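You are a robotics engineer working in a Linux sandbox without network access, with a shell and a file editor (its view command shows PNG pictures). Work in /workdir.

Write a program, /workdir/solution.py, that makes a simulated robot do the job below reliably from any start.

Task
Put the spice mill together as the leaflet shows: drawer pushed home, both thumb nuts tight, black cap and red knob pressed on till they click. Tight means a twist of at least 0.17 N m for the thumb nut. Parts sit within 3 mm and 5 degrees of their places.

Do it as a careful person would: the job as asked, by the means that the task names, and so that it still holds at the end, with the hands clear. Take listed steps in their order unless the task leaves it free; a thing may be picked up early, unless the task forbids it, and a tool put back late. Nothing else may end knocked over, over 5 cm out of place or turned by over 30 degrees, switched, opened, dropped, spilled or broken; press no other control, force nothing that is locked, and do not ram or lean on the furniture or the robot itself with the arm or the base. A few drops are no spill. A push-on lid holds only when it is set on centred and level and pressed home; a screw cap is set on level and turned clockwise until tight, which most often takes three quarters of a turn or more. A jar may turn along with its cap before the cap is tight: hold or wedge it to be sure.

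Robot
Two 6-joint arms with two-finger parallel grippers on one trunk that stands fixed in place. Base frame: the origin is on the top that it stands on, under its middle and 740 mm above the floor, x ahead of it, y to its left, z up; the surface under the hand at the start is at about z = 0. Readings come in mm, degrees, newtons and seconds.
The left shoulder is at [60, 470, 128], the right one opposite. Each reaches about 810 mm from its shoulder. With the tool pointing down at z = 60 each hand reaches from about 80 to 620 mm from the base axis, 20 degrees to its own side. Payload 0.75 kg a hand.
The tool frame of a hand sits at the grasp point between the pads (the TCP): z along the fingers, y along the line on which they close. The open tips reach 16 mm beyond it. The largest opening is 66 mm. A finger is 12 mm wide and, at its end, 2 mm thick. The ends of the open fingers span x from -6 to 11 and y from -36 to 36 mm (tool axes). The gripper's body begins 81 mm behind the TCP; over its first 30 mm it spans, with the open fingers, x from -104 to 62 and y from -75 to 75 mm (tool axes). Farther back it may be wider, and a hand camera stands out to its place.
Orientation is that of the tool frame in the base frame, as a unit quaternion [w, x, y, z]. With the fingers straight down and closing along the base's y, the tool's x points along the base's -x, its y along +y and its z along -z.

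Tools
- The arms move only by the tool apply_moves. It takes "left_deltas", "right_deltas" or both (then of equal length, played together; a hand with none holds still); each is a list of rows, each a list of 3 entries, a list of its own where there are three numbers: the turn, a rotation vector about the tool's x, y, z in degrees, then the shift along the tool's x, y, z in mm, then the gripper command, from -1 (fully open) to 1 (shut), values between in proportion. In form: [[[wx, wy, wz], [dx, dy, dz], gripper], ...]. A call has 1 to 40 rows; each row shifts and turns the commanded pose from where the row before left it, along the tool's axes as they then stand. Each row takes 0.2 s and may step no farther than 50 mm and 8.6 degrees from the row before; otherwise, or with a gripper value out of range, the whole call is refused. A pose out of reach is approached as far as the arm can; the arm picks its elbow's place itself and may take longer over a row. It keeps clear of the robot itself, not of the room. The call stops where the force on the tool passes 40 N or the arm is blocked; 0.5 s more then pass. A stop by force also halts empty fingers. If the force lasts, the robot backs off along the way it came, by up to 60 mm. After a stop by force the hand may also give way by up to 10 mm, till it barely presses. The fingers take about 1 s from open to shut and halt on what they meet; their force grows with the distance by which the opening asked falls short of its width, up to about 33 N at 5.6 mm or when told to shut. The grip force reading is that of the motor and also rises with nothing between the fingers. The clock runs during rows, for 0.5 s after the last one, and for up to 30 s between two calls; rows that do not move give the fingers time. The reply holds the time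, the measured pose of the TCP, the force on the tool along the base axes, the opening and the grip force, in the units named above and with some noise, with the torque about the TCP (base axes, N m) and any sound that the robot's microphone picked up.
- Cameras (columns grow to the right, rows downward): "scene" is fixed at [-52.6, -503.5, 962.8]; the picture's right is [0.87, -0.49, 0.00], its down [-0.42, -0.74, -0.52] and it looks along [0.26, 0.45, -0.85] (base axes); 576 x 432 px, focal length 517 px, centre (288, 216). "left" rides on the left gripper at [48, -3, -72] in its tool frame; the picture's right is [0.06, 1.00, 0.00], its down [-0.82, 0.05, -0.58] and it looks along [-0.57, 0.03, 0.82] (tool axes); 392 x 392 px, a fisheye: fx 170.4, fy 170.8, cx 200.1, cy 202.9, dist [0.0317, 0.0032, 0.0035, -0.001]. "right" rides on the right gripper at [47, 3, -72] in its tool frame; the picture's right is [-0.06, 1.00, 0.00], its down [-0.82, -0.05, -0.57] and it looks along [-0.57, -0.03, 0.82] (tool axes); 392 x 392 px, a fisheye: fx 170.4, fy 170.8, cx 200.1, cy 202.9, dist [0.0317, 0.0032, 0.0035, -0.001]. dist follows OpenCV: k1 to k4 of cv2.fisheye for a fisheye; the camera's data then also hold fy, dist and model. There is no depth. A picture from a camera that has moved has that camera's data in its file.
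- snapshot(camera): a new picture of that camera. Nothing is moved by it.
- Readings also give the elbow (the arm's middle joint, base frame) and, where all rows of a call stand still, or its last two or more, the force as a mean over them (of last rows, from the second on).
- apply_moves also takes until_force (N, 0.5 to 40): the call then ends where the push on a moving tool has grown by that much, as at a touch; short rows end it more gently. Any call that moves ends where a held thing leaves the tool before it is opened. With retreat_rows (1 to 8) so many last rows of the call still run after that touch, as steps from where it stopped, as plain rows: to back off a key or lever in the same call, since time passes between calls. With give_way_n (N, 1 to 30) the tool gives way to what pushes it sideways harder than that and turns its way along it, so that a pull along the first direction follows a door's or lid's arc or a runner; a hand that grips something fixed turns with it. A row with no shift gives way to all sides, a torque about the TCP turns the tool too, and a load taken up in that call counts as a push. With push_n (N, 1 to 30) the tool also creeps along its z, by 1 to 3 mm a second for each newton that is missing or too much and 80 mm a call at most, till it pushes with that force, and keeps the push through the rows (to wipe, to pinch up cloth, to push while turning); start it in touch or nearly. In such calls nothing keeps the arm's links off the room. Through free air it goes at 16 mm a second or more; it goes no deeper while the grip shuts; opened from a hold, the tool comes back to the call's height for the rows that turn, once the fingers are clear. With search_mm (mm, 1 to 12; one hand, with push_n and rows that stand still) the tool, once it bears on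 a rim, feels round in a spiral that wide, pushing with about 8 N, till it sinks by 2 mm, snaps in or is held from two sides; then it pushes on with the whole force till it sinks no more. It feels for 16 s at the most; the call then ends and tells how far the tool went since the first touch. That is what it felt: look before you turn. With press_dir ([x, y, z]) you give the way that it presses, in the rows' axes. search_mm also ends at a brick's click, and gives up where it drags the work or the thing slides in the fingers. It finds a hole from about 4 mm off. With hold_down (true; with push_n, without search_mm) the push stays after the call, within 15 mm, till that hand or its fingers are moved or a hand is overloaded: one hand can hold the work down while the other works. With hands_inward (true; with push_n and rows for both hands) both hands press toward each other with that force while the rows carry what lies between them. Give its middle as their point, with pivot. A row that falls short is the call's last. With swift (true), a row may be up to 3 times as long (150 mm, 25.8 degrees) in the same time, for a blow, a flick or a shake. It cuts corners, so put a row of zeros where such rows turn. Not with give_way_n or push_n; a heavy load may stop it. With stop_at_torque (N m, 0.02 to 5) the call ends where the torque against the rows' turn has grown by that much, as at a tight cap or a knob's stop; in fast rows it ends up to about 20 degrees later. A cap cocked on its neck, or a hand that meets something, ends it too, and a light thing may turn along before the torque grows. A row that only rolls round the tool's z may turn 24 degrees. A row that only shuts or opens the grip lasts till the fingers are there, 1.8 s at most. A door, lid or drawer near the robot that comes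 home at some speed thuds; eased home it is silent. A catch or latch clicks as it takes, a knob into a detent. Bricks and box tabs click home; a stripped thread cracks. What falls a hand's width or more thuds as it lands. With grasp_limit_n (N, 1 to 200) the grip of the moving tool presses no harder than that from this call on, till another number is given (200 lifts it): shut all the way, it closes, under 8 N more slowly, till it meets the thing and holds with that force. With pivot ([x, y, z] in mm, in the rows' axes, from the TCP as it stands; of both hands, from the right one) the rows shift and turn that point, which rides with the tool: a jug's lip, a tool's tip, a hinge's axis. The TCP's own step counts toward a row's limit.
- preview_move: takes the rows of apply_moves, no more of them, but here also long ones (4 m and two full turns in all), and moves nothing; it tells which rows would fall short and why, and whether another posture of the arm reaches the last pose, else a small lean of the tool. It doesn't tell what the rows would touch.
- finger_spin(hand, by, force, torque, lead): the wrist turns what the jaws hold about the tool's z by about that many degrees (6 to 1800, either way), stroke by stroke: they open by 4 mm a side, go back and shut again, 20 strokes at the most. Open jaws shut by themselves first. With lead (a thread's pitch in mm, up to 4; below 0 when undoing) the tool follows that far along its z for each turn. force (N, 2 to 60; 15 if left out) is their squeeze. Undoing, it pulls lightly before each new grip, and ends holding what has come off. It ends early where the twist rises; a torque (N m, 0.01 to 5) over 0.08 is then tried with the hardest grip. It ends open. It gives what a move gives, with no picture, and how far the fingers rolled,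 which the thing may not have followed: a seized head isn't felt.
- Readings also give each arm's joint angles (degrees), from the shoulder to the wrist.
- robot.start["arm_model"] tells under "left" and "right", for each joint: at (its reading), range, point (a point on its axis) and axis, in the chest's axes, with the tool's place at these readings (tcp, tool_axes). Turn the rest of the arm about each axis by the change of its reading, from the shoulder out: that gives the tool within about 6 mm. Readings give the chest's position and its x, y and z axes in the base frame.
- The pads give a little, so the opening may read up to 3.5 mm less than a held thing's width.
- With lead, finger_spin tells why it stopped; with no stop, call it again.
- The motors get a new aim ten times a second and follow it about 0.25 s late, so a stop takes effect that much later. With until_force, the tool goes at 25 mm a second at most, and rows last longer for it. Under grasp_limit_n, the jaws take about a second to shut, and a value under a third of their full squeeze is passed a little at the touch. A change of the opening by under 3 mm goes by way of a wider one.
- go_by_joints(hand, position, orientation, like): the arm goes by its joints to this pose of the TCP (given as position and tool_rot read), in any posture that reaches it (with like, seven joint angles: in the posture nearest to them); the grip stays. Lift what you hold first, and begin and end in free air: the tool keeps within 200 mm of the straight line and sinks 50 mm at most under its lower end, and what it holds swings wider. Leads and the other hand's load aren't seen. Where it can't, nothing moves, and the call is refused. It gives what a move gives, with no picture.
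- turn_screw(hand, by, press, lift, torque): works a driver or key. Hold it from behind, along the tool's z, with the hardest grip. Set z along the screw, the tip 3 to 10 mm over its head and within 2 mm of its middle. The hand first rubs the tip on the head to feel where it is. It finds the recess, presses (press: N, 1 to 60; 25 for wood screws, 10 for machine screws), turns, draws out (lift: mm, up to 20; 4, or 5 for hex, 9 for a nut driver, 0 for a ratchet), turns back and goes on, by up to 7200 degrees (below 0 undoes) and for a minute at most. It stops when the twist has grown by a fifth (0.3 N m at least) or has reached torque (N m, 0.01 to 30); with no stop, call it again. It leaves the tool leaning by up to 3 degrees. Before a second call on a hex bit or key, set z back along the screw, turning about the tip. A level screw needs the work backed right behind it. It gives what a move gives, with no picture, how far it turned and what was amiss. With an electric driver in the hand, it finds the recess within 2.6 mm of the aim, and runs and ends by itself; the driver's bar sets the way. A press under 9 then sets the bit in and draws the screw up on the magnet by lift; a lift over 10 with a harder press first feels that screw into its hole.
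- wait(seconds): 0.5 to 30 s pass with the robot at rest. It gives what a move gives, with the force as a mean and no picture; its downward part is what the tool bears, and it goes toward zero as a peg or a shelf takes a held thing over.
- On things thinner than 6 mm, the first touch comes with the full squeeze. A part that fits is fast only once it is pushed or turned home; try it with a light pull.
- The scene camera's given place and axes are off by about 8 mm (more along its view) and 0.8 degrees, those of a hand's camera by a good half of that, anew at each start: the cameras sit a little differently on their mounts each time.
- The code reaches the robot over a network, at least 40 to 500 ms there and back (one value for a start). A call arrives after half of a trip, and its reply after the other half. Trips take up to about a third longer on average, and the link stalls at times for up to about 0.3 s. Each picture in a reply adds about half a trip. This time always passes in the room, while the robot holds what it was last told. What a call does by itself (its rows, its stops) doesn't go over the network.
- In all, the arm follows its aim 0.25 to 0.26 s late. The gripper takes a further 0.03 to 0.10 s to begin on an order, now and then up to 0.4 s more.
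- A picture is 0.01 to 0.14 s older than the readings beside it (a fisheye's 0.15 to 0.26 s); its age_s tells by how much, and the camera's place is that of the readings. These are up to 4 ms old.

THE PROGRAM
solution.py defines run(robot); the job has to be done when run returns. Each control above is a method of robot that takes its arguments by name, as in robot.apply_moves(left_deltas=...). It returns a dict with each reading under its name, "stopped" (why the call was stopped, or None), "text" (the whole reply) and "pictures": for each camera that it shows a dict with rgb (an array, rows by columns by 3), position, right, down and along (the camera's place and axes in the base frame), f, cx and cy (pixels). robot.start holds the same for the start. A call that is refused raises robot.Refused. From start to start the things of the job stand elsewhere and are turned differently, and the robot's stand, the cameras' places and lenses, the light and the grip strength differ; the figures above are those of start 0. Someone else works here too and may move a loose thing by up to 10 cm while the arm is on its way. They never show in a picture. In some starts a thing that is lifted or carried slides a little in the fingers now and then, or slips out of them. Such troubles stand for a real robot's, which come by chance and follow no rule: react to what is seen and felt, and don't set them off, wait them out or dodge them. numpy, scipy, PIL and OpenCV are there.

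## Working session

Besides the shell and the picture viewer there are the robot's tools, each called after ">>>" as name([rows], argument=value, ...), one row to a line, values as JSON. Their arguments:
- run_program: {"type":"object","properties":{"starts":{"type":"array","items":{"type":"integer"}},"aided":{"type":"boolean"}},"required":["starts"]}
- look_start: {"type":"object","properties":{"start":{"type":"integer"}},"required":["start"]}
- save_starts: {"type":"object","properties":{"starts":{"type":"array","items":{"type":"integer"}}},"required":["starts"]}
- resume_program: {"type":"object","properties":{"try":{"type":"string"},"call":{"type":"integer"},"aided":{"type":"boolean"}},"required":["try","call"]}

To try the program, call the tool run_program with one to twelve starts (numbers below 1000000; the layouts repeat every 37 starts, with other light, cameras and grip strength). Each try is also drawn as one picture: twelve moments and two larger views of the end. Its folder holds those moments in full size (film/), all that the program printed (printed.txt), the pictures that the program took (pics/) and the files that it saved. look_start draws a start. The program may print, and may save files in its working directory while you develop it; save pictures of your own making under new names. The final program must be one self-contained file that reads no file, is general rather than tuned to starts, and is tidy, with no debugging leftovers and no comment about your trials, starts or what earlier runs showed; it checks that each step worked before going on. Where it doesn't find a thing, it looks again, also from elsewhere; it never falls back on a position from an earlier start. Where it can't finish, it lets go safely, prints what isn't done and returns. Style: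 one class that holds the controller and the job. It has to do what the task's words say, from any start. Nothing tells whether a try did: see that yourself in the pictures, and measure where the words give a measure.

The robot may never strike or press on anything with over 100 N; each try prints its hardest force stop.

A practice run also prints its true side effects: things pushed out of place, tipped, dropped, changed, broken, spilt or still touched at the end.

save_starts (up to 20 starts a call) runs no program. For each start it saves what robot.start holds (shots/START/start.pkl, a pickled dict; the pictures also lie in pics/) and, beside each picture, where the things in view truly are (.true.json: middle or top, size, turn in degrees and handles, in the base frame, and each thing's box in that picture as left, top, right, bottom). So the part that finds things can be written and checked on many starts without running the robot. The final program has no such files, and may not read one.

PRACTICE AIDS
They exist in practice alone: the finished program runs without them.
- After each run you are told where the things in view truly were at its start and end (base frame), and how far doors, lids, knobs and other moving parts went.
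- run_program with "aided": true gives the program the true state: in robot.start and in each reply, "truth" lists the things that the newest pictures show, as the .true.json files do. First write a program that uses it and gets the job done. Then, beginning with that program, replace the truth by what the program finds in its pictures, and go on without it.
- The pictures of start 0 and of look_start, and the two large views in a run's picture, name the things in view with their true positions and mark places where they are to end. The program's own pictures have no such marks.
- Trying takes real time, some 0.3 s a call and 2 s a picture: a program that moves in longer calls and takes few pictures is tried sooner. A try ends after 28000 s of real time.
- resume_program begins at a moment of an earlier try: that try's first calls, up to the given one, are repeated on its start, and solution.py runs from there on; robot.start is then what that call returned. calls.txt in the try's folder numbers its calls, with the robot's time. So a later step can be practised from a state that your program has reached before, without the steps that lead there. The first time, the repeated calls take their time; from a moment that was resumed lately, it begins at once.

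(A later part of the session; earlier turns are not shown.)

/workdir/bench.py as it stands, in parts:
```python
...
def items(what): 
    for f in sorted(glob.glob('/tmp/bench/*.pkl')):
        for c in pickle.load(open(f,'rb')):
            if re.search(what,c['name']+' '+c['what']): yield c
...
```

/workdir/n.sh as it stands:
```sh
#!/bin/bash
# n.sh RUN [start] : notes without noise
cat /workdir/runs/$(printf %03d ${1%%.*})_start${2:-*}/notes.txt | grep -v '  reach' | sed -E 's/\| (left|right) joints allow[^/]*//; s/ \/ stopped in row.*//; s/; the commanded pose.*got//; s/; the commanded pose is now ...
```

```bash
cd /workdir; cat src/g_move.py src/h_survey.py
```

```text
# ---------------------------------------------------------------- the controller

TAKE_UP = np.array([0.8, 1.2, 0.9, 0.7, 0.7, 0.6])
RUN_UP = 14.0
GROUND_STEP = 3.0
GROUND = np.stack(np.meshgrid(np.arange(-50, 620, GROUND_STEP), np.arange(-560, 570, GROUND_STEP),
                              [0.0], indexing='ij'), -1)[:, :, 0]
APPROACH = 45.0
LEANS = (0, 10, 20, 30, 40, -10, -20, -30)
STEEP_LEANS = LEANS + (45, 50, -40, -45, -50)
DRAWER_ENTRY, DRAWER_LEFT_OUT = 94.5, 49.0
DOWN_AND_IN = np.array([0, 0.6, -0.8])
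NUT_GAP, NUT_DOWN = 32.0, 2.8
STROKE, THREAD_TURN = 120.0, 2160.0
ATTEMPTS = 8
BAND = 6
PARK = (290, 480, 270, 0, 0)
SURVEY = ((310, 430, 0, 0), (440, 420, 0, 0), (430, 260, -15, 5), (310, 250, -20, 0),
          (190, 270, -70, 0), (210, 80, -75, 10), (400, 110, 0, 10), (340, 130, -45, 30))


class Trouble(Exception):
    """A step did not work out; its message says why."""


class MillAssembler:
    """Drives both arms, keeps track of the things on the table and builds the mill."""

    def __init__(self, robot):
        self.robot = robot
        self.clicked = self.mill_lost = False
        self.whim = 0.0
        self.arms = [self.new_arm('left', 1), self.new_arm('right', -1)]
        self.fixtures = {'unsurveyed': Record(form=UNSURVEYED, place=pose())}
        self.parts = part_list()
        self.views = []
        self.random = np.random.default_rng(0)

    def new_arm(self, name, side):
        start = self.robot.start
        arm = Record(name=name, side=side, shoulder=np.array([60.0, 470.0 * side, 128.0]),
                     mirror=np.array([-side, 1, 1, -side, 1, -side]), offsets=np.zeros(6),
                     base=pose(), grip=-1.0, holding=None, sense=np.ones(6), reluctance=0.0)
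        self.read(arm, start)
        arm.aim = arm.q + self.sag(arm, arm.q)
        picture = start['pictures'][name]
        axes = Rotation.from_matrix(np.array([picture[k] for k in ('right', 'down', 'along')]).T)
        arm.mount = (inv(arm_chain(arm.shoulder, arm.q)[2])
                     @ pose(picture['position'], axes.as_matrix()))
        return arm

    def part(self, form):
        return next(part for part in self.parts if part.form is form)

    def free_arms(self):
        return [arm for arm in self.arms if arm.holding is None]

    # ------------------------------------------------------------ readings and kinematics

    def read(self, arm, reply):
        arm.q = np.delete(reply[arm.name + '_joint angles'], 2) * arm.mirror
        w, x, y, z = reply[arm.name + '_tool_rot']
        tool = pose(reply[arm.name + '_position'], Rotation.from_quat([x, y, z, w]).as_matrix())
        q = solve_arm(arm.shoulder, tool)
        if q is not None and np.abs(q - arm.q).max() < 1:
            arm.q = (arm.q + q) / 2
        arm.width = reply[arm.name + '_width']
        arm.force = np.array(reply[arm.name + '_wrist_force'])
        arm.torque = np.array(reply[arm.name + '_wrist_torque'])
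        self.clicked |= any(word in str(reply.get('heard')) for word in ('snap', 'click'))
        part = arm.holding
        if part is not None and arm.grip == 1 and arm.width < max(part.width - 8, 2):
            part.place, part.lost, part.holder = self.tool_at(arm) @ part.held, True, None
            arm.aim, arm.holding = arm.q, None
            raise Trouble('the %s slipped out of the fingers' % part.name)

    @staticmethod
    def sag(arm, q):
        """How far the joints' aims lie from the joints when they bear the arm's weight."""
        elbow, wrist, tool = arm_chain(np.zeros(3), q)
        elbow, wrist, tip = (np.hypot(p[..., 0], p[..., 1]) for p in (elbow, wrist, tool[..., 3]))
        weight = 0.6 * wrist + 0.4 * tip
        return np.stack([0 * tip, 0.2 - 0.003 * weight, -0.15 - 0.0009 * (weight - elbow), 0 * tip,
                         -0.002 * (tip - wrist), 0 * tip], -1)

    @staticmethod
    def friction(sag):
        """How far an aim has to lead a joint before it slides; that grows with its load."""
        return np.array([0.16, 0.2, 0.12, 0.18, 0.2, 0.08]) + np.abs(sag) * (0, 0.5, 0.65, 0, 0, 0)

    @staticmethod
    def tool_at(arm, q=None):
        """Where the tool truly is, as far as the calibration knows."""
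        return arm.base @ arm_chain(arm.shoulder, (arm.q if q is None else q) + arm.offsets)[2]

    @staticmethod
    def joints_for(arm, tool, spare=0.0):
        """Joint readings that put the tool there, or None; spare keeps off the limits."""
        q = solve_arm(arm.shoulder, inv(arm.base) @ tool)
        if q is None:
            return None
        q = q - arm.offsets
        return q if np.all((q > JOINT_LOW + spare) & (q < JOINT_HIGH - spare)) else None

    # ------------------------------------------------------------ keeping clear

    def obstacles(self, arm, but=()):
        things = list(self.fixtures.values()) + self.parts
        found = [(thing.form, thing.place) for thing in things
                 if thing.place is not None and not any(thing is other for other in but)]
        return found + [(POLE, pose()), (ARM_BASE, shift(*arm.shoulder[:2]))]

    def clearance(self, arm, q, width, but=(), load=None):
        """For each row of joints, the least gap between the arm with its load and the room."""
        elbow, wrist, tool = arm_chain(arm.shoulder, q + arm.offsets)
        balls = hand_balls(width)
        if load is not None:
            balls = np.vstack([balls, np.c_[load, np.zeros(len(load))]])
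        forearm = np.stack([wrist + (elbow - wrist) * k for k in (0.2, 0.4, 0.6)], 1)
        centres = apply(arm.base, np.concatenate([apply(tool, balls[:, :3]), forearm], 1))
        radii = np.r_[balls[:, 3], 40, 40, 40]
        gaps = np.minimum(centres[..., 2] - radii, 40)
        for form, place in self.obstacles(arm, but):
            near = norm(centres - apply(place, form.middle), axis=-1) - radii < form.reach + 40
            if near.any():
                gap = -depth_in_shape(form, apply(inv(place), centres[near]))
                gaps[near] = np.minimum(gaps[near], gap - radii[np.nonzero(near)[1]])
        return gaps.min(1)

    def route(self, arm, goal):
        """Joint waypoints to the goal that keep well clear of everything, or None."""
        part = arm.holding
        load = None if part is None else apply(part.held, part.form.points[::4])
        ends = np.array([arm.q, goal])
        end_tips = self.tool_at(arm, ends)[:, :3, 3]
        end_gaps = self.clearance(arm, ends, arm.width, [part], load)

        def clear(way, room):
            path = self.in_steps(way, 2.0)
            tips = self.tool_at(arm, path)[:, None, :3, 3]
            away = norm((tips - end_tips) * (1, 1, 0.2), axis=2)
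            need = end_gaps - 33 / room + room / 110 * away
            gaps = self.clearance(arm, path, arm.width, [part], load)
            return np.all(gaps >= np.minimum(need.min(1), room))

        for room in (22, 9):
            if clear(ends, room):
                return [goal]
            outs, ins = ([way for way in self.ways_out(arm, q) if clear(way, room)] for q in ends)
            ways = [out + back[::-1] for out in outs for back in ins]
            ways.sort(key=lambda way: norm(np.diff(way, axis=0)[:, :3], axis=1).sum())
            for way in ways[:250] + ways[250::1 + len(ways) // 250]:
                if clear(way, room):
                    return way[1:]
        return None

    def ways_out(self, arm, q):
        """Ways up and aside from a posture, as joint waypoints."""
        tool = self.tool_at(arm, q)
        out = (tool[:3, 3] - arm.shoulder) * (1, 1, 0)
        inward = 360 * unit(out) - out
        offsets = [pull * inward + rise * Z for pull in (0, 0.4, 0.9) for rise in (40, 90, 150, 220)]
        offsets += [rot(Z * yaw) @ way for yaw in range(0, 360, 45)
                    for way in ((70, 0, 5), (70, 0, 60), (110, 0, 170))]
        yield [q]
        for offset in offsets:
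            way = [self.joints_for(arm, shift(*offset * k) @ tool) for k in (0.25, 0.6, 1)]
            if not any(point is None for point in way):
                yield [q] + way
        for first in (q, self.joints_for(arm, tool @ shift(z=-35))):
            for lift in (10, 20, 35) if first is not None else ():
                yield [q, first, first - lift * np.eye(6)[1]]

    @staticmethod
    def in_steps(way, most):
        legs = [np.linspace(a, b, 2 + int(np.abs(b - a).max() / most))[1:]
                for a, b in zip(way, way[1:])]
        return np.vstack([way[0]] + legs)

    # ------------------------------------------------------------ moving

    def send(self, arm, steps, **options):
        """Plays steps of the commanded pose; a number among them sets the fingers' opening."""
        rows = []
        for step in steps:
            if np.isscalar(step):
                arm.grip, step = float(np.clip(1 - step / 33, -1, 1)), pose()
            rows.append([rotvec(step).tolist(), step[:3, 3].tolist(), arm.grip])
        for first in range(0, len(rows), 40):
            reply = self.robot.apply_moves(**{arm.name + '_deltas': rows[first:first + 40]},
                                           **options)
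            self.read(arm, reply)
            if reply['stopped']:
                break
        return reply

    def steps_along(self, arm, way, stride):
        """Steps that take the joints along these waypoints, aiming ahead of their friction."""
        path = self.in_steps(way, 1.0)
        sags = self.sag(arm, path)
        lag, aims = arm.aim - path[0] - sags[0], [arm.aim]
        for q, move, sag in zip(path[1:], np.diff(path, axis=0), sags[1:]):
            taken_up = np.sign(move) * np.maximum(self.friction(sag), np.sign(move) * lag)
            lag = lag + (taken_up - lag) * np.minimum(1, np.abs(move) / 0.08)
            aims.append(q + sag + lag)
        aims = self.in_steps(aims, 0.5)
        poses = arm_chain(arm.shoulder, aims)[2]
        steps = inv(poses[:-1]) @ poses[1:]
        cost = np.cumsum(np.r_[0, np.maximum(norm(steps[:, :3, 3], axis=1) / stride,
                                             norm(rotvec(steps), axis=1) / 8.0) + 1e-9])
        marks = np.linspace(0, cost[-1], int(np.ceil(cost[-1])) + 1)
        poses = arm_chain(arm.shoulder, np.array([np.interp(marks, cost, a) for a in aims.T]).T)[2]
        arm.aim = aims[-1]
        return list(inv(poses[:-1]) @ poses[1:])

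    def follow(self, arm, way, stride, **options):
        """Goes along joint waypoints; a joint that slid then has its aim one friction ahead."""
        way = [arm.q] + list(way)
        path = self.in_steps(way, 1.0)
        reply = self.send(arm, self.steps_along(arm, way, stride) + [pose()], **options)
        sag, before = self.sag(arm, arm.q), path[max(0, len(path) - 8)]
        friction, sense = self.friction(sag), np.sign(path[-1] - before)
        lead = np.where((arm.q - before) * sense > 0.12, sense * friction,
                        np.clip(arm.aim - arm.q - sag, -friction, friction))
        arm.aim = arm.q if reply['stopped'] else arm.q + sag + lead
        return reply

    def relax(self, arm):
        """Puts the aim where it just bears the arm's weight, so that nothing springs back."""
        arm.aim = arm.q + self.sag(arm, arm.q)
        tool = arm_chain(arm.shoulder, arm.aim)[2]
        x, y, z, w = Rotation.from_matrix(tool[:3, :3]).as_quat().tolist()
        with suppress(self.robot.Refused):
            self.read(arm, self.robot.go_by_joints(
                hand=arm.name, position=tool[:3, 3].tolist(), orientation=[w, x, y, z],
                like=np.insert(arm.aim * arm.mirror, 2, 0).tolist()))

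    def travel(self, arm, tool):
        goal = self.joints_for(arm, tool)
        way = None if goal is None else self.route(arm, goal)
        if way is None:
            raise Trouble('no clear way for the %s hand' % arm.name)
        if self.follow(arm, way, 44 if arm.holding is None else 28)['stopped']:
            raise Trouble('the %s hand met something on its way' % arm.name)

    def line_to(self, arm, tool):
        here = self.tool_at(arm)
        count = 1 + int(norm((tool - here)[:3, 3]) / 8 + norm(rotvec(inv(here) @ tool)) / 4)
        way = [self.joints_for(arm, between(here, tool, (k + 1) / count)) for k in range(count)]
        if any(q is None for q in way):
            raise Trouble('the %s hand cannot reach there' % arm.name)
        return way

    def glide(self, arm, tool, stride=20.0, **options):
        return self.follow(arm, self.line_to(arm, tool), stride, **options)

    def reach(self, arm, tool, onward, within=0.7, point=(0, 0, 10)):
        """Comes to a pose with every joint turning the way it will when the hand goes onward.

        That takes up the joints' friction and play alike each time.
        """
        way = self.line_to(arm, shift(*-RUN_UP * onward) @ tool)
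        goal = self.line_to(arm, tool)[-1]
        run = goal - way[-1]
        arm.sense = np.where(np.abs(run) > 0.25, np.sign(run), arm.sense)
        way[-1] = goal - arm.sense * np.maximum(np.abs(run), TAKE_UP)
        for tries_left in (2, 1, 0):
            if self.follow(arm, way, 25)['stopped']:
                raise Trouble('the %s hand met something' % arm.name)
            way = way[-1:]
            if tries_left and np.any((goal - arm.q) * arm.sense < 0.25 * TAKE_UP):
                continue
            self.follow(arm, [0.45 * arm.q + 0.55 * goal], 8)
            self.go_on(arm, tool, 8)
            miss = apply(self.tool_at(arm), point) - apply(tool, point)
            self.note('   reach', miss)
            if norm(miss - 0.7 * (miss @ onward) * onward) < within:
                break

    def go_on(self, arm, tool, stride=5.0, **options):
        """Goes on from where reach ended, without turning a joint back by a little."""
        way = np.array(self.line_to(arm, tool))
        back = (way[-1] - arm.q) * arm.sense
        held = (back < 0) & (back > -0.15)
        way[:, held] = arm.q[held]
        return self.follow(arm, way, stride, **options)

    def close_in(self, arm, tool):
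        """Brings the open fingers the last bit of their way, and lets the arm rest there."""
        for limit in (35, 15, 15):
            self.go_on(arm, tool, until_force=limit)
            short = (inv(self.tool_at(arm)) @ tool)[:3, 3]
            self.note('close_in', short)
            if not 1.5 < short[2] < 8:
                break
        if short[2] > 3.5:
            raise Trouble('the fingers came down on something')
        self.relax(arm)

    def lift(self, arm, height=30):
        """Takes the hand straight up, else back along the fingers, else up from the shoulder."""
        way, here = [arm.q - height / 6 * np.eye(6)[1]], self.tool_at(arm)
        for tool in (here @ shift(z=-height), shift(z=height) @ here):
            with suppress(Trouble):
                way = self.line_to(arm, tool)
        self.follow(arm, way, 10)

    def stand(self, arm, x, y, z, yaw, lean):
        """Goes to a pose that is given for the left hand, mirrored for the right one."""
        self.travel(arm, pose((x, y * arm.side, z), hand_rotation(yaw * arm.side, lean)))

    def park(self, arm):
        x, y, z = PARK[:3]
        if norm(self.tool_at(arm)[:3, 3] - (x, y * arm.side, z)) > 40:
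            self.stand(arm, *PARK)

    def take_turn(self, arm):
        """Gets the other arm out of this one's way."""
        self.park(self.arms[arm is self.arms[0]])

    def set_opening(self, arm, width, **options):
        if abs(arm.grip - 1 + width / 33) > 0.01 or options:
            self.send(arm, [width], **options)

    def look(self, arm):
        """A view from the hand's camera, with the fingers masked."""
        view = prepare(self.robot.snapshot(camera=arm.name)['pictures'][arm.name])
        view.arm, view.q, view.width, view.sightings = arm, arm.q, arm.width, {}
        view.camera = self.tool_at(arm) @ arm.mount
        mask_fingers(view, arm.mount, arm.width)
        return view

    # ------------------------------------------------------------ surveying the table

    def tones(self, views, points, sharpness=10):
        """Lightness, redness and yellowness at points of the table, against its own grey."""
        total, weights = 0.0, 1e-9
        for view in views:
            inside = apply(inv(view.camera), points).astype(np.float32)
            pixels = project(view.lens, inside)
            weight = sample(view.free, pixels) * (200 / norm(inside, axis=-1)) ** sharpness
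            total = total + sample(view.rgb, pixels) / view.arm.grey * weight[..., None]
            weights = weights + weight
        r, g, b = np.moveaxis(total / weights[..., None], -1, 0) + 0.03
        tone = np.stack([(r + g + b) / 3, (r - g) / (r + g), (g - b) / (g + b)], -1)
        return np.where(weights[..., None] > 1e-6, tone, (1, 0, 0))

    @staticmethod
    def table_grey(views):
        colours = []
        for view in views:
            inside = apply(inv(view.camera), GROUND[::3, ::3].reshape(-1, 3))
            pixels = project(view.lens, inside)
            near = (sample(view.free, pixels) > 0.9) & (norm(inside, axis=1) < 380)
            colours.append(sample(view.rgb, pixels[near]))
        colours = np.vstack(colours)
        plain = np.ptp(colours, axis=1) < 0.3 * colours.max(1) - 0.02
        return np.median(colours[plain], axis=0)

    @staticmethod
    def best_rectangle(mask, form, yaws):
        """Where the shape's footprint best covers a mask of the ground grid."""
        span = np.arange(-60, 61) * GROUND_STEP
        window = np.stack(np.meshgrid(span, span, [form.middle[2]], indexing='ij'), -1)[:, :, 0]
        found = []
        for yaw in yaws:
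            gap = np.maximum(*np.moveaxis(np.abs(window @ rot(Z * yaw))[..., :2]
                                          - (form.high - form.low)[:2] / 2, -1, 0))
            kernel = (gap < 0) / (gap < 0).sum() - ((gap > 0) & (gap < 25)) / (gap < 25).sum() * 2
            score = cv2.filter2D(mask.astype(np.float32), -1, kernel, borderType=cv2.BORDER_CONSTANT)
            at = np.unravel_index(score.argmax(), score.shape)
            found.append((score[at], pose(GROUND[at], rot(Z * yaw)) @ shift(*-form.middle[:2])))
        return max(found, key=lambda entry: entry[0])

    def covers(self, camera, but=()):
        """The tall things that may hide others, in a camera's frame."""
        things = [self.fixtures.get('mill')] + [part for part in self.parts if part.seated]
        return [(thing.form, inv(camera) @ thing.place) for thing in things
                if thing is not None and not any(thing is other for other in but)]

    def support(self, views, form, places, blur, covered=False):
        """How well the pictures' edges bear out each of a stack of like places."""
        total, count = 0.0, 12.0
        for view in views:
            covers = self.covers(view.camera) if covered else ()
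            score, seen = outline_scores(view, form, inv(view.camera) @ places, blur, covers)
            total, count = total + score, count + 0.5 * (seen + seen.max())
        return total / count

    def home_in(self, views, form, place, spread, blur, tries=500):
        """Random search round a place, narrowing; spread is for shifts and turns."""
        for scale in (1.0, 0.55, 0.3):
            steps = self.random.normal(size=(tries, 6)) * spread * scale
            steps[0] = 0
            middle, turns = apply(place, form.middle), rot(steps[:, 3:])
            places = pose(middle + steps[:, :3] - turns @ middle, turns) @ place
            scores = self.support(views, form, places, round(max(0.7, blur * scale), 1))
            place = places[scores.argmax()]
        return place, scores.max()

    @staticmethod
    def nearest_views(views, point, count):
        """The views that show a point best."""
        def worth(view):
            inside = apply(inv(view.camera), point + 25 * np.vstack([np.eye(3), -np.eye(3)]))
            return np.mean(sample(view.free, project(view.lens, inside)) / norm(inside, axis=1))
        return [view for view in sorted(views, key=worth, reverse=True)[:count] if worth(view) > 0]

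    def sight(self, view, thing, slack):
        """Measures where a fixture lies in one view, for the calibration."""
        view.sightings.pop(thing.name, None)
        place, form = thing.place, thing.form
        if len(visible_edges(view, form, inv(view.camera) @ place)[0]) < 50:
            return
        if slack > 3:
            place, _ = self.home_in([view], form, place, slack * np.array([1, 1, .6, .12, .12, .2]),
                                    1.5 + slack / 6, 900)
        place = inv(view.camera) @ place
        found = fit_edges([(view, form, self.covers(view.camera, [thing]))],
                          lambda x: [nudge(place, x, form.middle)], (8, 8, 8, 3, 3, 3))
        if found.score > 0.22 and found.counts[0] >= 50:
            view.sightings[thing.name] = (nudge(place, found.x, form.middle), found.information)

    def calibrate(self):
        """Fits the arms' joint offsets and seats, and the fixtures' places, to all sightings."""
        names = list(self.fixtures)
        starts = [self.fixtures[name].place for name in names]
        seen = [(view, names.index(name), *sighting)
                for view in self.views for name, sighting in view.sightings.items()]
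        middles = np.array([self.fixtures[names[k]].form.middle for _, k, _, _ in seen])[:, None]
        measured = np.array([place for _, _, place, _ in seen])
        weights = []
        for (view, _, _, information), middle in zip(seen, apply(measured, middles)[:, 0]):
            lever = middle - apply(inv(view.arm.mount), -WRIST_TO_TCP * Z)
            play = np.vstack([np.radians(np.cross(np.eye(3), lever)).T, np.eye(3)]) * 0.4
            spread = 2 * np.linalg.inv(information) + play @ play.T + np.diag([.3] * 3 + [.01] * 3)
            weights.append(np.linalg.cholesky(np.linalg.inv(spread)).T)
        sigma = np.r_[np.tile((1, 1, 1, 2.2, 2.2, 2.2, 3, 3, 2, 0.3, 0.3), 2),
                      np.tile((200, 200, 50), len(names))]

        def misfit(x):
            for arm, values in zip(self.arms, x[:22].reshape(2, 11)):
                arm.offsets = values[:6]
                arm.base = shift(*values[6:9]) @ turn((*values[9:], 0), arm.shoulder)
            for name, start, (dx, dy, yaw) in zip(names, starts, x[22:].reshape(-1, 3)):
                self.fixtures[name].place = nudge(start, (dx, dy, 0, 0, 0, yaw))
            for arm in self.arms:
                views = [view for view in self.views if view.arm is arm]
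                for view, tool in zip(views, self.tool_at(arm, np.array([v.q for v in views]))):
                    view.camera = tool @ arm.mount
            model = (inv(np.array([view.camera for view, *_ in seen]))
                     @ np.array([self.fixtures[names[k]].place for _, k, _, _ in seen]))
            errors = np.c_[(apply(model, middles) - apply(measured, middles))[:, 0],
                           rotvec(model @ inv(measured))]
            errors = (np.array(weights) @ errors[..., None])[..., 0]
            errors *= (1 + (errors ** 2).sum(1, keepdims=True) / 10) ** -0.4
            return np.r_[errors.ravel(), x / sigma]

        guess = np.zeros(len(sigma))
        guess[:22] = np.concatenate([
            np.r_[arm.offsets, apply(arm.base, arm.shoulder) - arm.shoulder, rotvec(arm.base)[:2]]
            for arm in self.arms])
        errors = misfit(least_squares(misfit, guess, x_scale=sigma, max_nfev=25, ftol=1e-4).x)
        return np.sqrt((errors[:6 * len(seen)].reshape(-1, 6) ** 2).sum(1))

    def find_fixtures(self):
        """Finds the boards, the mill and the leaflet in the survey, and calibrates on them."""
        light, red, yellow = np.moveaxis(self.tones(self.views, GROUND + 12 * Z), -1, 0)
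        wood = (yellow > 0.1) & (light > 0.7)
        self.fixtures = {}
        for name, form, side in (('works board', WORKS_BOARD, 1), ('crank board', CRANK_BOARD, -1)):
            _, place = self.best_rectangle(wood & (GROUND[..., 1] * side > 40), form,
                                           range(-135, -44, 3))
            self.add_fixture(name, form, place, 12)
        self.calibrate()
        dark = (light < 0.7) & (np.abs(GROUND[..., 1]) < 280)
        _, place = self.best_rectangle(dark, MILL, range(0, 180, 10))
        centre = apply(place, MILL.middle * (1, 1, 0))
        self.add_fixture('mill', MILL, self.best_stance(
            MILL, [pose(centre, rot(Z * yaw)) @ shift(*-MILL.middle[:2]) for yaw in range(0, 360, 8)],
            28), 8)
        self.calibrate()
        stances = [pose((x, y, 0), rot(Z * yaw) @ rot(-X * LEAFLET_LEAN))
                   for x in (400, 460, 520) for y in range(-90, 211, 60) for yaw in (-93, -90, -87, -84)]
        self.add_fixture('leaflet', LEAFLET, self.best_stance(LEAFLET, stances, 30), 0)
        for view in self.views:
            for thing in self.fixtures.values():
                self.sight(view, thing, 4)
        return self.calibrate()

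    def add_fixture(self, name, form, place, slack):
        self.fixtures[name] = thing = Record(name=name, form=form, place=place)
        for view in self.nearest_views(self.views, apply(place, form.middle), 7 * (slack > 0)):
            self.sight(view, thing, slack)

    def scan(self, views, form, places, reach, step, blur=2.0):
        """Slides each of these places about on the table; gives scores and places, best first."""
        span = np.arange(-reach, reach + 0.1, step)
        slides = pose(np.stack(np.meshgrid(span, span, [0]), -1).reshape(-1, 3))
        slides = slides[np.argsort(norm(slides[:, :3, 3], axis=1))]
        found = []
        for place in places:
            scores = self.support(views, form, slides @ place, blur)
            found.append((scores.max(), slides[scores.argmax()] @ place))
        return sorted(found, key=lambda entry: -entry[0])

    def best_stance(self, form, places, reach):
        """The best of these upright places of a fixture."""
        middle = np.mean([apply(place, form.middle * (1, 1, 0)) for place in places], axis=0)
        views = self.nearest_views(self.views, middle, 5)
        found = [self.home_in(views, form, place, np.array([3, 3, 0, 0, 0, 3]), 2.0, 200)
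                 for _, place in self.scan(views, form, places, reach, 4)[:5]]
        return max(found, key=lambda entry: entry[1])[0]

    def look_around(self, arm, height):
        self.take_turn(arm)
        self.set_opening(arm, 66)
        views = []
        for x, y, yaw, lean in SURVEY:
            self.stand(arm, x, y, height + 10 * (x < 350), yaw, lean)
            views.append(self.look(arm))
        return views

    def survey(self):
        for arm in self.arms:
            self.stand(arm, *PARK)
        for arm in self.arms:
            first = prepare(self.robot.start['pictures'][arm.name])
            first.width = self.robot.start[arm.name + '_width']
            self.set_opening(arm, 20)
            second = prepare(self.robot.snapshot(camera=arm.name)['pictures'][arm.name])
            second.width = arm.width
            arm.mount, _ = find_mount([first, second], arm.mount)
            self.views += self.look_around(arm, 200)
            arm.grey = self.table_grey(self.views[-len(SURVEY):])
        self.find_fixtures()
        self.fixtures['other work'] = Record(form=OTHER_WORK,
                                             place=shift(y=self.fixtures['works board'].place[1, 3]))
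```

```bash
cd /workdir; cat src/i_find.py; cat src/x_log.py src/x9.py
```

```text
    # ------------------------------------------------------------ finding the parts

    def floor_at(self, points):
        """The height of what lies next under the points: the table, a board or a step of the mill."""
        mill, bridge = self.fixtures['mill'], self.part(BRIDGE)
        slabs = [(self.fixtures['works board'], 0), (self.fixtures['crank board'], 0), (mill, 0),
                 (mill, 1)] + [(bridge, 0)] * bridge.seated
        floor = np.zeros(np.shape(points)[:-1])
        for thing, number in slabs:
            slab, (x, y, z) = thing.form.solids[number], np.moveaxis(apply(inv(thing.place), points), -1, 0)
            over = ((slab.low[0] < x) & (x < slab.high[0]) & (slab.low[1] < y) & (y < slab.high[1])
                    & (z > slab.high[2] - 30))
            floor = np.where(over, slab.high[2] + (thing is bridge) * bridge.seat[2, 3], floor)
        return floor

    def off_limits(self, points):
        """Which points lie in or behind the leaflet, or among the things of other work."""
        inside = apply(inv(self.fixtures['leaflet'].place), points)
        return ((inside[..., 1] > -10) & (np.abs(inside[..., 0]) < LEAFLET.high[0] + 10)
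                | (points[..., 1] > self.fixtures['other work'].place[1, 3] + OTHER_WORK.low[1] - 5))

    def behind_mill(self, points, camera):
        mill = inv(self.fixtures['mill'].place)
        inside = apply(mill, points)
        return hidden_by(MILL_BULK, inside, (mill @ camera)[:3, 3]) & (inside[:, 2] < 80)

    def spots(self, views, height):
        """Points over the floor below a height round which the edges run in many directions."""
        points = GROUND + (self.floor_at(GROUND + height * Z) + 12)[..., None] * Z
        total, weights = 0.0, 1e-9
        for view in views:
            strength = view.tensor[..., 2] / (view.tensor[..., 2] + 4.0) * view.free
            busy = cv2.GaussianBlur(strength, (0, 0), 3.5) - norm(edge_field(view, 3.5), axis=2)
            inside = apply(inv(view.camera), points).astype(np.float32)
            pixels, distance = project(view.lens, inside), norm(inside, axis=-1)
            weight = sample(view.free, pixels) * (200 / distance) ** 6 * (distance < 420)
            weight[weight > 0] *= ~self.behind_mill(points[weight > 0], view.camera)
            total, weights = total + sample(busy, pixels) * weight, weights + weight
        busy = cv2.GaussianBlur(total / weights, (0, 0), 1.2)
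        busy[self.off_limits(points)] = 0
        for foot, radius in [((0, 0), 70)] + [(arm.shoulder[:2], 115) for arm in self.arms]:
            busy[norm(points[..., :2] - foot, axis=-1) < radius] = 0
        peaks = (busy == cv2.dilate(busy, np.ones((7, 7)))) & (busy > 0.25)
        bonus = np.minimum(0.6 * busy[peaks] - 0.33, 0)
        return sorted(zip(points[peaks], bonus), key=lambda spot: -spot[1])

    def resting(self, form, point, rotation):
        """The shape with this rotation, set down with its middle over the point."""
        place = pose(point, rotation) @ shift(*-form.middle)
        return shift(z=self.floor_at(point) - apply(place, form.points)[:, 2].min()) @ place

    def unsunk(self, form, place, view, slack):
        """The place, drawn toward the camera where it lies deeper than slack in the floor."""
        points = apply(place, form.points)
        depth = self.floor_at(points).min() - points[:, 2].min() - slack
        sight = view.camera[:3, 3] - apply(place, form.middle)
        return shift(*sight / max(sight[2], 40) * max(depth, 0)) @ place

    def stances(self, part, point, tilts):
        """The ways in which a part may stand or lie round a point."""
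        step, period = 12 if part.form.reach > 45 else 18, part.period or 1
        return [self.resting(part.form, point, rot(Z * yaw) @ rot(Y * tilt) @ rot(Z * roll))
                for tilt in tilts for roll in range(0, period if tilt % 180 else 1, 90)
                for yaw in range(0, 360 if tilt % 180 else period, step)]

    def merit(self, views, part, score, place):
        """A fit's score, less what its colour and its whereabouts speak against it."""
        points = apply(place, part.form.points)
        height = (points[:, 2] - self.floor_at(points)).min()
        tone = np.median(self.tones(views, apply(place, part.form.core), 4), axis=0)
        slack = norm(views[-1].camera[:3, 3] - points[0]) / 30 + 9 * (part.holder is not None)
        return (score - 0.015 * min(off_colour(part, tone), 25)
                + UPSIDE_DOWN_BONUS.get(part.name, 0) * (tilt_of(place) > 150 and score > 0.25)
                - 0.3 * self.off_limits(points).any() - 0.008 * max(abs(height) - slack, 0))

    def polish(self, views, part, place):
        """Fits a rough place of a part to pictures, each of which may be a little off."""
        form, count = part.form, len(views)
        place, _ = self.home_in(views, form, place, np.array([2, 2, 2, 8, 8, 6]), 1.6, 300)
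        backs = [inv(view.camera) for view in views]

        def layout(x):
            slips = [(0, 0)] + list(x[6:].reshape(-1, 2))
            return [shift(*slip) @ back @ nudge(place, x[:6], form.middle)
                    for slip, back in zip(slips, backs)]

        items = [(view, form, self.covers(view.camera)) for view in views]
        x = fit_edges(items, layout, (4, 4, 2, 8, 8, 8) + (2, 2) * (count - 1),
                      (2.5, 2, 1.5, 1.2)).x
        score = np.mean([evidence(view, form, seen, covers)
                         for (view, _, covers), seen in zip(items, layout(x))])
        place = nudge(place, x[:6], form.middle)
        return self.merit(views, part, score, place), place

    def is_taken(self, point, part):
        """Whether another part is known to have its middle at about this point."""
        return any(norm(apply(other.place, other.form.middle) - point) < 12
                   for other in self.parts if other is not part and other.place is not None)

    def unexplained(self, view, part):
        """A copy of a view in which the edges of the other known things are masked."""
        taken = np.zeros(view.free.shape, np.uint8)
        for thing in list(self.fixtures.values()) + self.parts:
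            if thing is not part and thing.place is not None and thing.form is not OTHER_WORK:
                place = inv(view.camera) @ thing.place
                points, along = visible_edges(view, thing.form, place,
                                              self.covers(view.camera, [thing]))
                ends = points[:, None] + thing.form.spacing / 2 * along[:, None] * [[-1], [1]]
                cv2.polylines(taken, project(view.lens, apply(place, ends)).round().astype(np.int32),
                              False, 1, BAND)
        return Record(**{**vars(view), 'free': view.free * (taken == 0), 'fields': {}})

    def search(self, part, views, spots, tilts):
        """Places near the spots that look like the part, the best first."""
        form, rough = part.form, []
        patch = np.stack(np.meshgrid(*[np.arange(-12, 13, 4)] * 2, [0]), -1).reshape(-1, 3)
        for spot, bonus in spots:
            near = self.nearest_views([view for view in views
                                       if not self.behind_mill([spot], view.camera)[0]], spot, 3)
            if (near and not self.is_taken(spot, part)
                    and off_colour(part, self.tones(near, spot + patch, 4)).min() < 4 + 5 * (form is SPINDLE)):
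                found = self.scan(near[:2], form, self.stances(part, spot, tilts),
                                  *((form.reach // 4 * 4 - 4, 4) if form.reach > 40 else (21, 3)))
                rough += [(self.merit(near, part, score, place) + bonus - 0.05 * rank, bonus, place, near)
                          for rank, (score, place) in enumerate(found[:3])]
        rough.sort(key=lambda lead: -lead[0])
        leads = []
        for _, bonus, place, near in rough[:14]:
            merit, place = self.polish(near, part, place)
            middle = apply(place, form.middle)
            if merit + bonus > -0.05 and not self.is_taken(middle, part):
                misses = sum(norm((middle - blank)[:2]) < 30 for blank in part.blanks)
                leads.append((merit + bonus - 0.1 * misses, middle, place))
        leads.sort(key=lambda lead: -lead[0])
        return [place for k, (_, middle, place) in enumerate(leads)
                if all(norm(middle - other[1]) > 25 for other in leads[:k])]

    def peer(self, point, distance, besides=None):
        """A view of a point from a hand that hovers over it; besides is a view to differ from."""
        tools = np.array([pose(point, hand_rotation(yaw, lean)) @ shift(z=-distance - more)
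                          for more in (0, 35, 80) for lean in (0, 25) for yaw in range(0, 360, 30)])
        options = []
        for arm in self.free_arms():
            costs = self.posture_costs(arm, tools, tools @ shift(z=-15), 66, room=15)
            for tool, cost in zip(tools, costs):
                eye = (tool @ arm.mount)[:3, 3]
                if np.isfinite(cost):
                    cost += 30 * self.behind_mill([point], tool @ arm.mount)[0]
                    cost += norm(eye - point) / 40 + norm(self.joints_for(arm, tool) - arm.q) / 150
                    if besides is not None:
                        cost += 9 * (arm is not besides.arm) - norm(eye - besides.camera[:3, 3]) / 35
                    options.append((cost, arm, tool))
        if not options:
            raise Trouble('no hand can look there')
        _, arm, tool = min(options, key=lambda option: option[0])
        self.take_turn(arm)
        self.set_opening(arm, 66)
        self.travel(arm, tool)
        return self.look(arm)

    def recognise(self, part, views, lead, reach):
        """How the part lies near a lead, judged from close views; with the merit."""
        form, point = part.form, apply(lead, part.form.middle)
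        fits = [self.polish(views, part, lead)]
        for tilt in range(0, 181, 30):
            if tilt == 0 or part.lost or not part.period or max(fit[0] for fit in fits) < 0.2:
                found = self.scan(views, form, self.stances(part, point, [tilt]), reach, 3)
                fits += [self.polish(views, part, place) for _, place in found[:2]]
        for flip in part.flips + part.flips[:-1]:
            fits.append(self.polish(views, part, max(fits, key=lambda fit: fit[0])[1] @ flip))
        merit, place = max(fits, key=lambda fit: fit[0])
        if (form is SPACER or form is BRIDGE) and tilt_of(place) > 90:
            place = place @ turn(180 * X, form.middle)
        return merit, place

    def confirm(self, part, lead):
        """Looks at a lead from two sides; if the part is there, notes how it lies."""
        part.place, form = lead, part.form
        above = apply(lead, form.points)[:, 2].max() - apply(lead, form.middle)[2]
        views = [self.peer(apply(lead, form.middle), above + 58)]
        merit, place = self.recognise(part, views, lead, 18)
        self.note('first', merit, part, place)
        if merit > 0.06:
            views.append(self.peer(apply(place, form.middle), above + 30, views[0]))
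            merit, place = self.recognise(part, views, place, 6)
            self.note('second', merit, part, place)
            place = self.unsunk(form, place, views[1], 1.5)
        found = (merit > (0.1 if form is SPINDLE else 0.17)
                 and not self.is_taken(apply(place, form.middle), part))
        if found and form is SPINDLE and part.holder is not None and tilt_of(place) < 10:
            upright = self.fixtures['works board'].place @ part.holder
            if norm(apply(upright, part.grip) - apply(place, part.grip)) < 20:
                place = upright
        part.place, part.lost = place if found else None, not found
        part.blanks = [] if found else part.blanks + [apply(lead, form.middle)]
        return found

    def leads_in(self, views, part, most, tilts=(0, 90, 180)):
        """Places that look like the part: first those that other things do not explain."""
        spots = self.spots(views, 150)
        yield from self.search(part, [self.unexplained(view, part) for view in views], spots, tilts)[:most]
        yield from self.search(part, views, spots, tilts)[:most - 1]

    def locate(self, part, leads):
        """Finds the part: at one of the leads, else round about, else anywhere on the table."""
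        if any(self.confirm(part, lead) for lead in leads[:3]):
            return
        if leads:
            point = apply(leads[0], part.form.middle) * (1, 1, 0)
            views = [self.peer(point, 170)]
            views.append(self.peer(point, 170, views[0]))
            if any(self.confirm(part, lead) for lead in self.leads_in(views, part, 2)):
                return
        height = 200 + 30 * self.part(SPINDLE).seated
        views = [view for arm in self.free_arms() for view in self.look_around(arm, height)]
        if not any(self.confirm(part, lead) for lead in self.leads_in(views, part, 3)):
            raise Trouble('the %s is nowhere to be seen' % part.name)

    def look_for(self, part):
        """Finds a part that has been let go or moved, beginning where it was last."""
        leads = []
        if part.place is not None:
            leads = [self.resting(part.form, apply(part.place, part.form.middle), part.place[:3, :3])]
        self.locate(part, leads)

    def find_parts(self):
        """Picks the parts out of the survey, the large ones first, and looks at each closely."""
        spots, leads = self.spots(self.views, 0), []
        for part in sorted(self.parts, key=lambda part: (part.holder is None, -part.form.reach)):
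            if part.holder is None:
                found = self.search(part, self.views, spots, (0,) if part.period else (0, 80))
            else:
                found = [self.fixtures['works board'].place @ part.holder]
            part.place = found[0] if found else None
            leads.append((part, found))
        leads.sort(key=lambda entry: -entry[1][0][1, 3] if entry[1] else np.inf)
        for part, found in leads:
            self.locate(part, found)

    def find_mill(self):
        """Finds the mill again after it has been moved."""
        mill = self.fixtures['mill']
        arm = max(self.free_arms(), key=lambda arm: arm.side * mill.place[1, 3])
        views = self.nearest_views(self.look_around(arm, 240), apply(mill.place, 40 * Z), 4)
        start = pose(mill.place[:3, 3] * (1, 1, 0), rot(Z * heading(mill.place[:3, 0])))
        places = [start @ turn(Z * yaw) for yaw in range(-32, 33, 8)]
        found = [self.home_in(views, MILL, place, np.array([3, 3, 0, 0, 0, 3]), 2.0, 200)
                 for _, place in self.scan(views, MILL, places, 115, 5)[:4]]
        self.move_mill(max(found, key=lambda entry: entry[1])[0])
        self.fit_mill(self.peer(apply(mill.place, 155 * Z), 75), 8)
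        self.mill_lost = False


import time,pickle,os,glob,copy
np.set_printoptions(precision=2,suppress=True,linewidth=200)
class Logger:
    def __init__(s,robot):
        s.r=robot; s.start=robot.start; s.Refused=robot.Refused; s.calls=[]; s.log=[]; s.last=robot.start; s.tag=''; s.notes=[]; s.truth=robot.start.get('truth'); s.base=0; s.f=open('notes.txt','w')
    def __getattr__(s,name):
        def call(**kw):
            t=time.time(); r=getattr(s.r,name)(**kw)
            lean={k:v for k,v in r.items() if k not in('pictures','truth')}
            s.calls.append((name,kw,lean,time.time()-t,s.tag))
            if name=='snapshot':
                s.log.append(dict(cam=kw['camera'],tag=s.tag,pic=r['pictures'][kw['camera']],truth=r.get('truth'),read={k:v for k,v in s.last.items() if k not in('pictures','truth')},call=len(s.calls)))
                s.truth=r.get('truth')
            elif 't' in r:
                s.last=r
                opts={k:v for k,v in kw.items() if 'deltas' not in k and name!='go_by_joints'}
                if r.get('stopped') or set(opts)-{'grasp_limit_n'} or any(w in r['text'].lower() for w in('sound','heard','click','thud')):
                    s.say('   call',s.base+len(s.calls),name,opts,'STOP',r.get('stopped'),'|',' / '.join(l for l in r['text'].split('\n') if not l.startswith(('left_','right_','chest','t:'))))
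            return r
        return call
    def say(s,*a): print(*a,file=s.f,flush=True)
    def save(s): pickle.dump(dict(log=s.log,calls=s.calls,start=dict(s.start),notes=s.notes,base=s.base),open('log.pkl','wb'))
TRUE={'drawer':'mill drawer','ring burr':'ring burr','spindle':'burr spindle','hopper':'copper hopper','bridge':'mill bridge','thumb nut':'thumb nut','spacer':'spacer collar','crank':'mill crank','red knob':'crank knob','black cap':'spindle cap'}
FORMS={k:v for k,v in globals().items() if isinstance(v,Record) and hasattr(v,'solids')}
class P(pickle.Pickler):
    def persistent_id(s,o):
        if isinstance(o,Logger): return 'robot'
        if isinstance(o,Record):
            for k,v in FORMS.items():
                if v is o: return k
class U(pickle.Unpickler):
    def persistent_load(s,k): return s.robot if k=='robot' else FORMS[k]
def rel_truth(truth,name):
    if not truth: return ''
    mill=[t for t in truth if 'body' in t['name']]
    if not mill: return ''
    M=pose([*mill[0]['centre'][:2],0],rot(Z*mill[0]['yaw']))@shift(0,27.5)
    return ' '.join(f"true{apply(inv(M),t['centre']).round(1)} y{wrap(t['yaw']-mill[0]['yaw']):.0f} t{t['tilt']}" for t in truth if t['name']==TRUE[name] and norm(apply(inv(M),t['centre'])[:2])<170)
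def off_truth(truth,part):
    ts=[t for t in truth or [] if t['name']==TRUE[part.name]]
    if not ts: return ''
    c=apply(part.place,part.form.middle); t=min(ts,key=lambda t:norm(c-t['centre']))
    return f" err{(c-t['centre']).round()} T{t['tilt']}"+(f" y{wrap(heading(part.place[:3,0])-t['yaw'],part.period):.0f}" if part.period else '')
class Dev(MillAssembler):
    def note(s,what,value,part=None,place=None):
        if place is not None:
            kept,part.place=part.place,place; s.note(what,value,part); part.place=kept; return
        if what=='TROUBLE':
            s.troubles=getattr(s,'troubles',0)+1
            import sys,traceback
            if not isinstance(sys.exc_info()[1],Trouble): s.robot.say('TROUBLE-BUG',traceback.format_exc()[-700:])
            if s.troubles>16: s.robot.say('TROUBLE',value); raise RuntimeError('too many troubles')
        mb=__import__('resource').getrusage(0).ru_maxrss//1024
        if mb>getattr(s,'mb',500)+60: s.mb=mb; s.robot.say('MEMORY',mb,what)
        lg=s.robot; f=lambda v: ' '.join(map(f,v)) if isinstance(v,tuple) else ('%.2f'%v if isinstance(v,float) else str(v))
        o=f'{lg.base+len(lg.calls)} p{len(lg.log)-1} {lg.last["t"]:.0f}s {part.name if part else ""} {what} {f(value)}'
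        if part is not None:
            if part.place is not None and not part.seated: o+=f' @{apply(part.place,part.form.middle).round(1)} t{tilt_of(part.place):.1f}'+off_truth(lg.truth,part)
            elif part.held is not None and part.place is None: o+=f' held{apply(part.held,part.grip).round(1)} ax{np.degrees(part.held[:2,2]).round(1)} '+rel_truth(lg.truth,part.name)
            else: o+=' '+rel_truth(lg.truth,part.name)
        lg.say(o)
        if lg.log:
            arm=s.arms[lg.log[-1]['cam']=='right']
            if lg.log[-1]['call']==len(lg.calls):
                cam=s.tool_at(arm)@arm.mount; key=lambda form:[k for k,v in FORMS.items() if v is form][0]
                lg.log[-1]['shapes']=[(key(t.form),inv(cam)@t.place) for t in s.parts+[s.fixtures['mill']] if t.place is not None]+([(key(arm.holding.form),inv(arm.mount)@arm.holding.held)] if arm.holding else [])
                lg.log[-1].update(mount=arm.mount,camera=cam,tag=what)
    def checkpoint(s,name):
        views,s.views=s.views,[]
        with open(f'ck_{name}.pkl','wb') as f: P(f).dump((vars(s),s.robot.base+len(s.robot.calls)))
        s.views=views; s.robot.say('CHECKPOINT',name,s.robot.base+len(s.robot.calls))
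    @classmethod
    def restore(cls,lg,run,name):
        with open(glob.glob(f'/workdir/runs/{run}/ck_{name}.pkl')[0],'rb') as f: u=U(f); u.robot=lg; d,lg.base=u.load()
        m=cls.__new__(cls); vars(m).update(d)
        for p,q in zip(m.parts,part_list()): vars(p).update({k:v for k,v in vars(q).items() if k not in('place','held','seated','move','lost','done','seat','holder')})
        m.whim=0.0; m.troubles=0
        for a in m.arms: a.reluctance=0.0
        return m
    def true_parts(s,truth):
        for name,tn in TRUE.items():
            ts=[t for t in truth if t['name']==tn]
            for part,t in zip([p for p in s.parts if p.name==name],ts):
                part.place=pose(t['centre'],rot(Z*t['yaw']))@shift(*-part.form.middle)
    def install(s,part):
        s.robot.say('=====',part.name); super().install(part); s.checkpoint(str([p is part for p in s.parts].index(True)+1))
    def prepare_table(s):
        if not s.parts[0].place is None: return
        super().prepare_table(); s.checkpoint('0')
def guarded(f):
    def run(robot):
        import traceback
        lg=Logger(robot); t0=time.time()
        try: f(lg)
        except Exception: lg.say(traceback.format_exc()[-900:]); print('CRASH')
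        finally: lg.say('END t',lg.last['t'],'cpu',round(time.process_time()),'real',round(time.time()-t0),'in calls',round(sum(c[3] for c in lg.calls)),'MB',__import__('resource').getrusage(0).ru_maxrss//1024); lg.save()
    return run


@guarded
def run(lg):
    Dev(lg).run()
```

```bash
cd /workdir; ls runs | tail -8; cat t.sh; cat > /tmp/q.py <<'EOF'
import glob,re,numpy as np
rows={}
for f in sorted(glob.glob('/workdir/runs/04[345]*/notes.txt')+glob.glob('/workdir/runs/04[345]*/*/notes.txt')):
    last=None
    for l in open(f):
        m=re.match(r'\d+ p\d+ \d+s (.*) measure (\S+) (\S+) \[(.*?)\]',l)
        if m: last=(m[1],np.array(m[4].split(),float),f)
        elif 'TROUBLE' in l: last=None
        elif ' inspect ' in l and last:
            rows.setdefault(last[0],[]).append((round(float(np.hypot(*last[1][:2])),1),round(last[1][2],1))); last=None
for k,v in rows.items(): print(k,sorted(a for a,b in v)[::-1][:10],len(v))
EOF
python3 /tmp/q.py
```

```text
044_start46
044_start47
045_start39
045_start41
045_start44
045_start48
045_start50
045_start51
#!/bin/bash
# t.sh RUN : troubles, hard stops and nut stops of each start
for d in runs/$(printf %03d $1)_start*; do s=${d##*start}; echo "--- $s $(grep -o 'END t [0-9]*' $d/notes.txt) MB$(grep END $d/notes.txt | sed 's/.*MB//') searches $(grep -c search_mm $d/notes.txt) hard strokes $(awk '/===== /{if(n)printf "%d/%d ",k,n; n=k=0} /stroke 48/{n++; if(/True/)k++}' $d/notes.txt)"; W=130 ./n.sh $1 $s | grep -E "TROUBLE|passed its limit|thud|crack|Traceback|MEMORY"; done
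drawer [5.8, 4.9, 3.7, 2.2, 2.0, 1.9, 1.9, 1.8, 1.8, 1.3] 18
ring burr [1.6, 1.4, 1.2, 1.1, 1.0, 1.0, 0.9, 0.9, 0.9, 0.9] 18
spindle [3.1, 2.6, 2.3, 1.8, 1.4, 1.3, 1.1, 1.0, 1.0, 0.9] 18
hopper [2.1, 2.0, 1.7, 1.5, 1.3, 1.3, 1.2, 1.2, 1.1, 1.0] 18
bridge [1.9, 1.8, 1.8, 1.7, 1.5, 1.3, 1.2, 1.1, 1.0, 0.9] 18
thumb nut [4.7, 3.4, 3.3, 2.8, 2.6, 2.5, 2.2, 1.9, 1.9, 1.7] 40
spacer [4.1, 2.7, 2.0, 1.8, 1.8, 1.7, 1.3, 0.9, 0.8, 0.8] 18
crank [3.7, 3.2, 3.2, 2.2, 2.1, 2.0, 1.6, 1.6, 1.2, 1.1] 18
black cap [2.6, 2.1, 2.0, 2.0, 1.9, 1.9, 1.8, 1.6, 1.3, 1.3] 18
```

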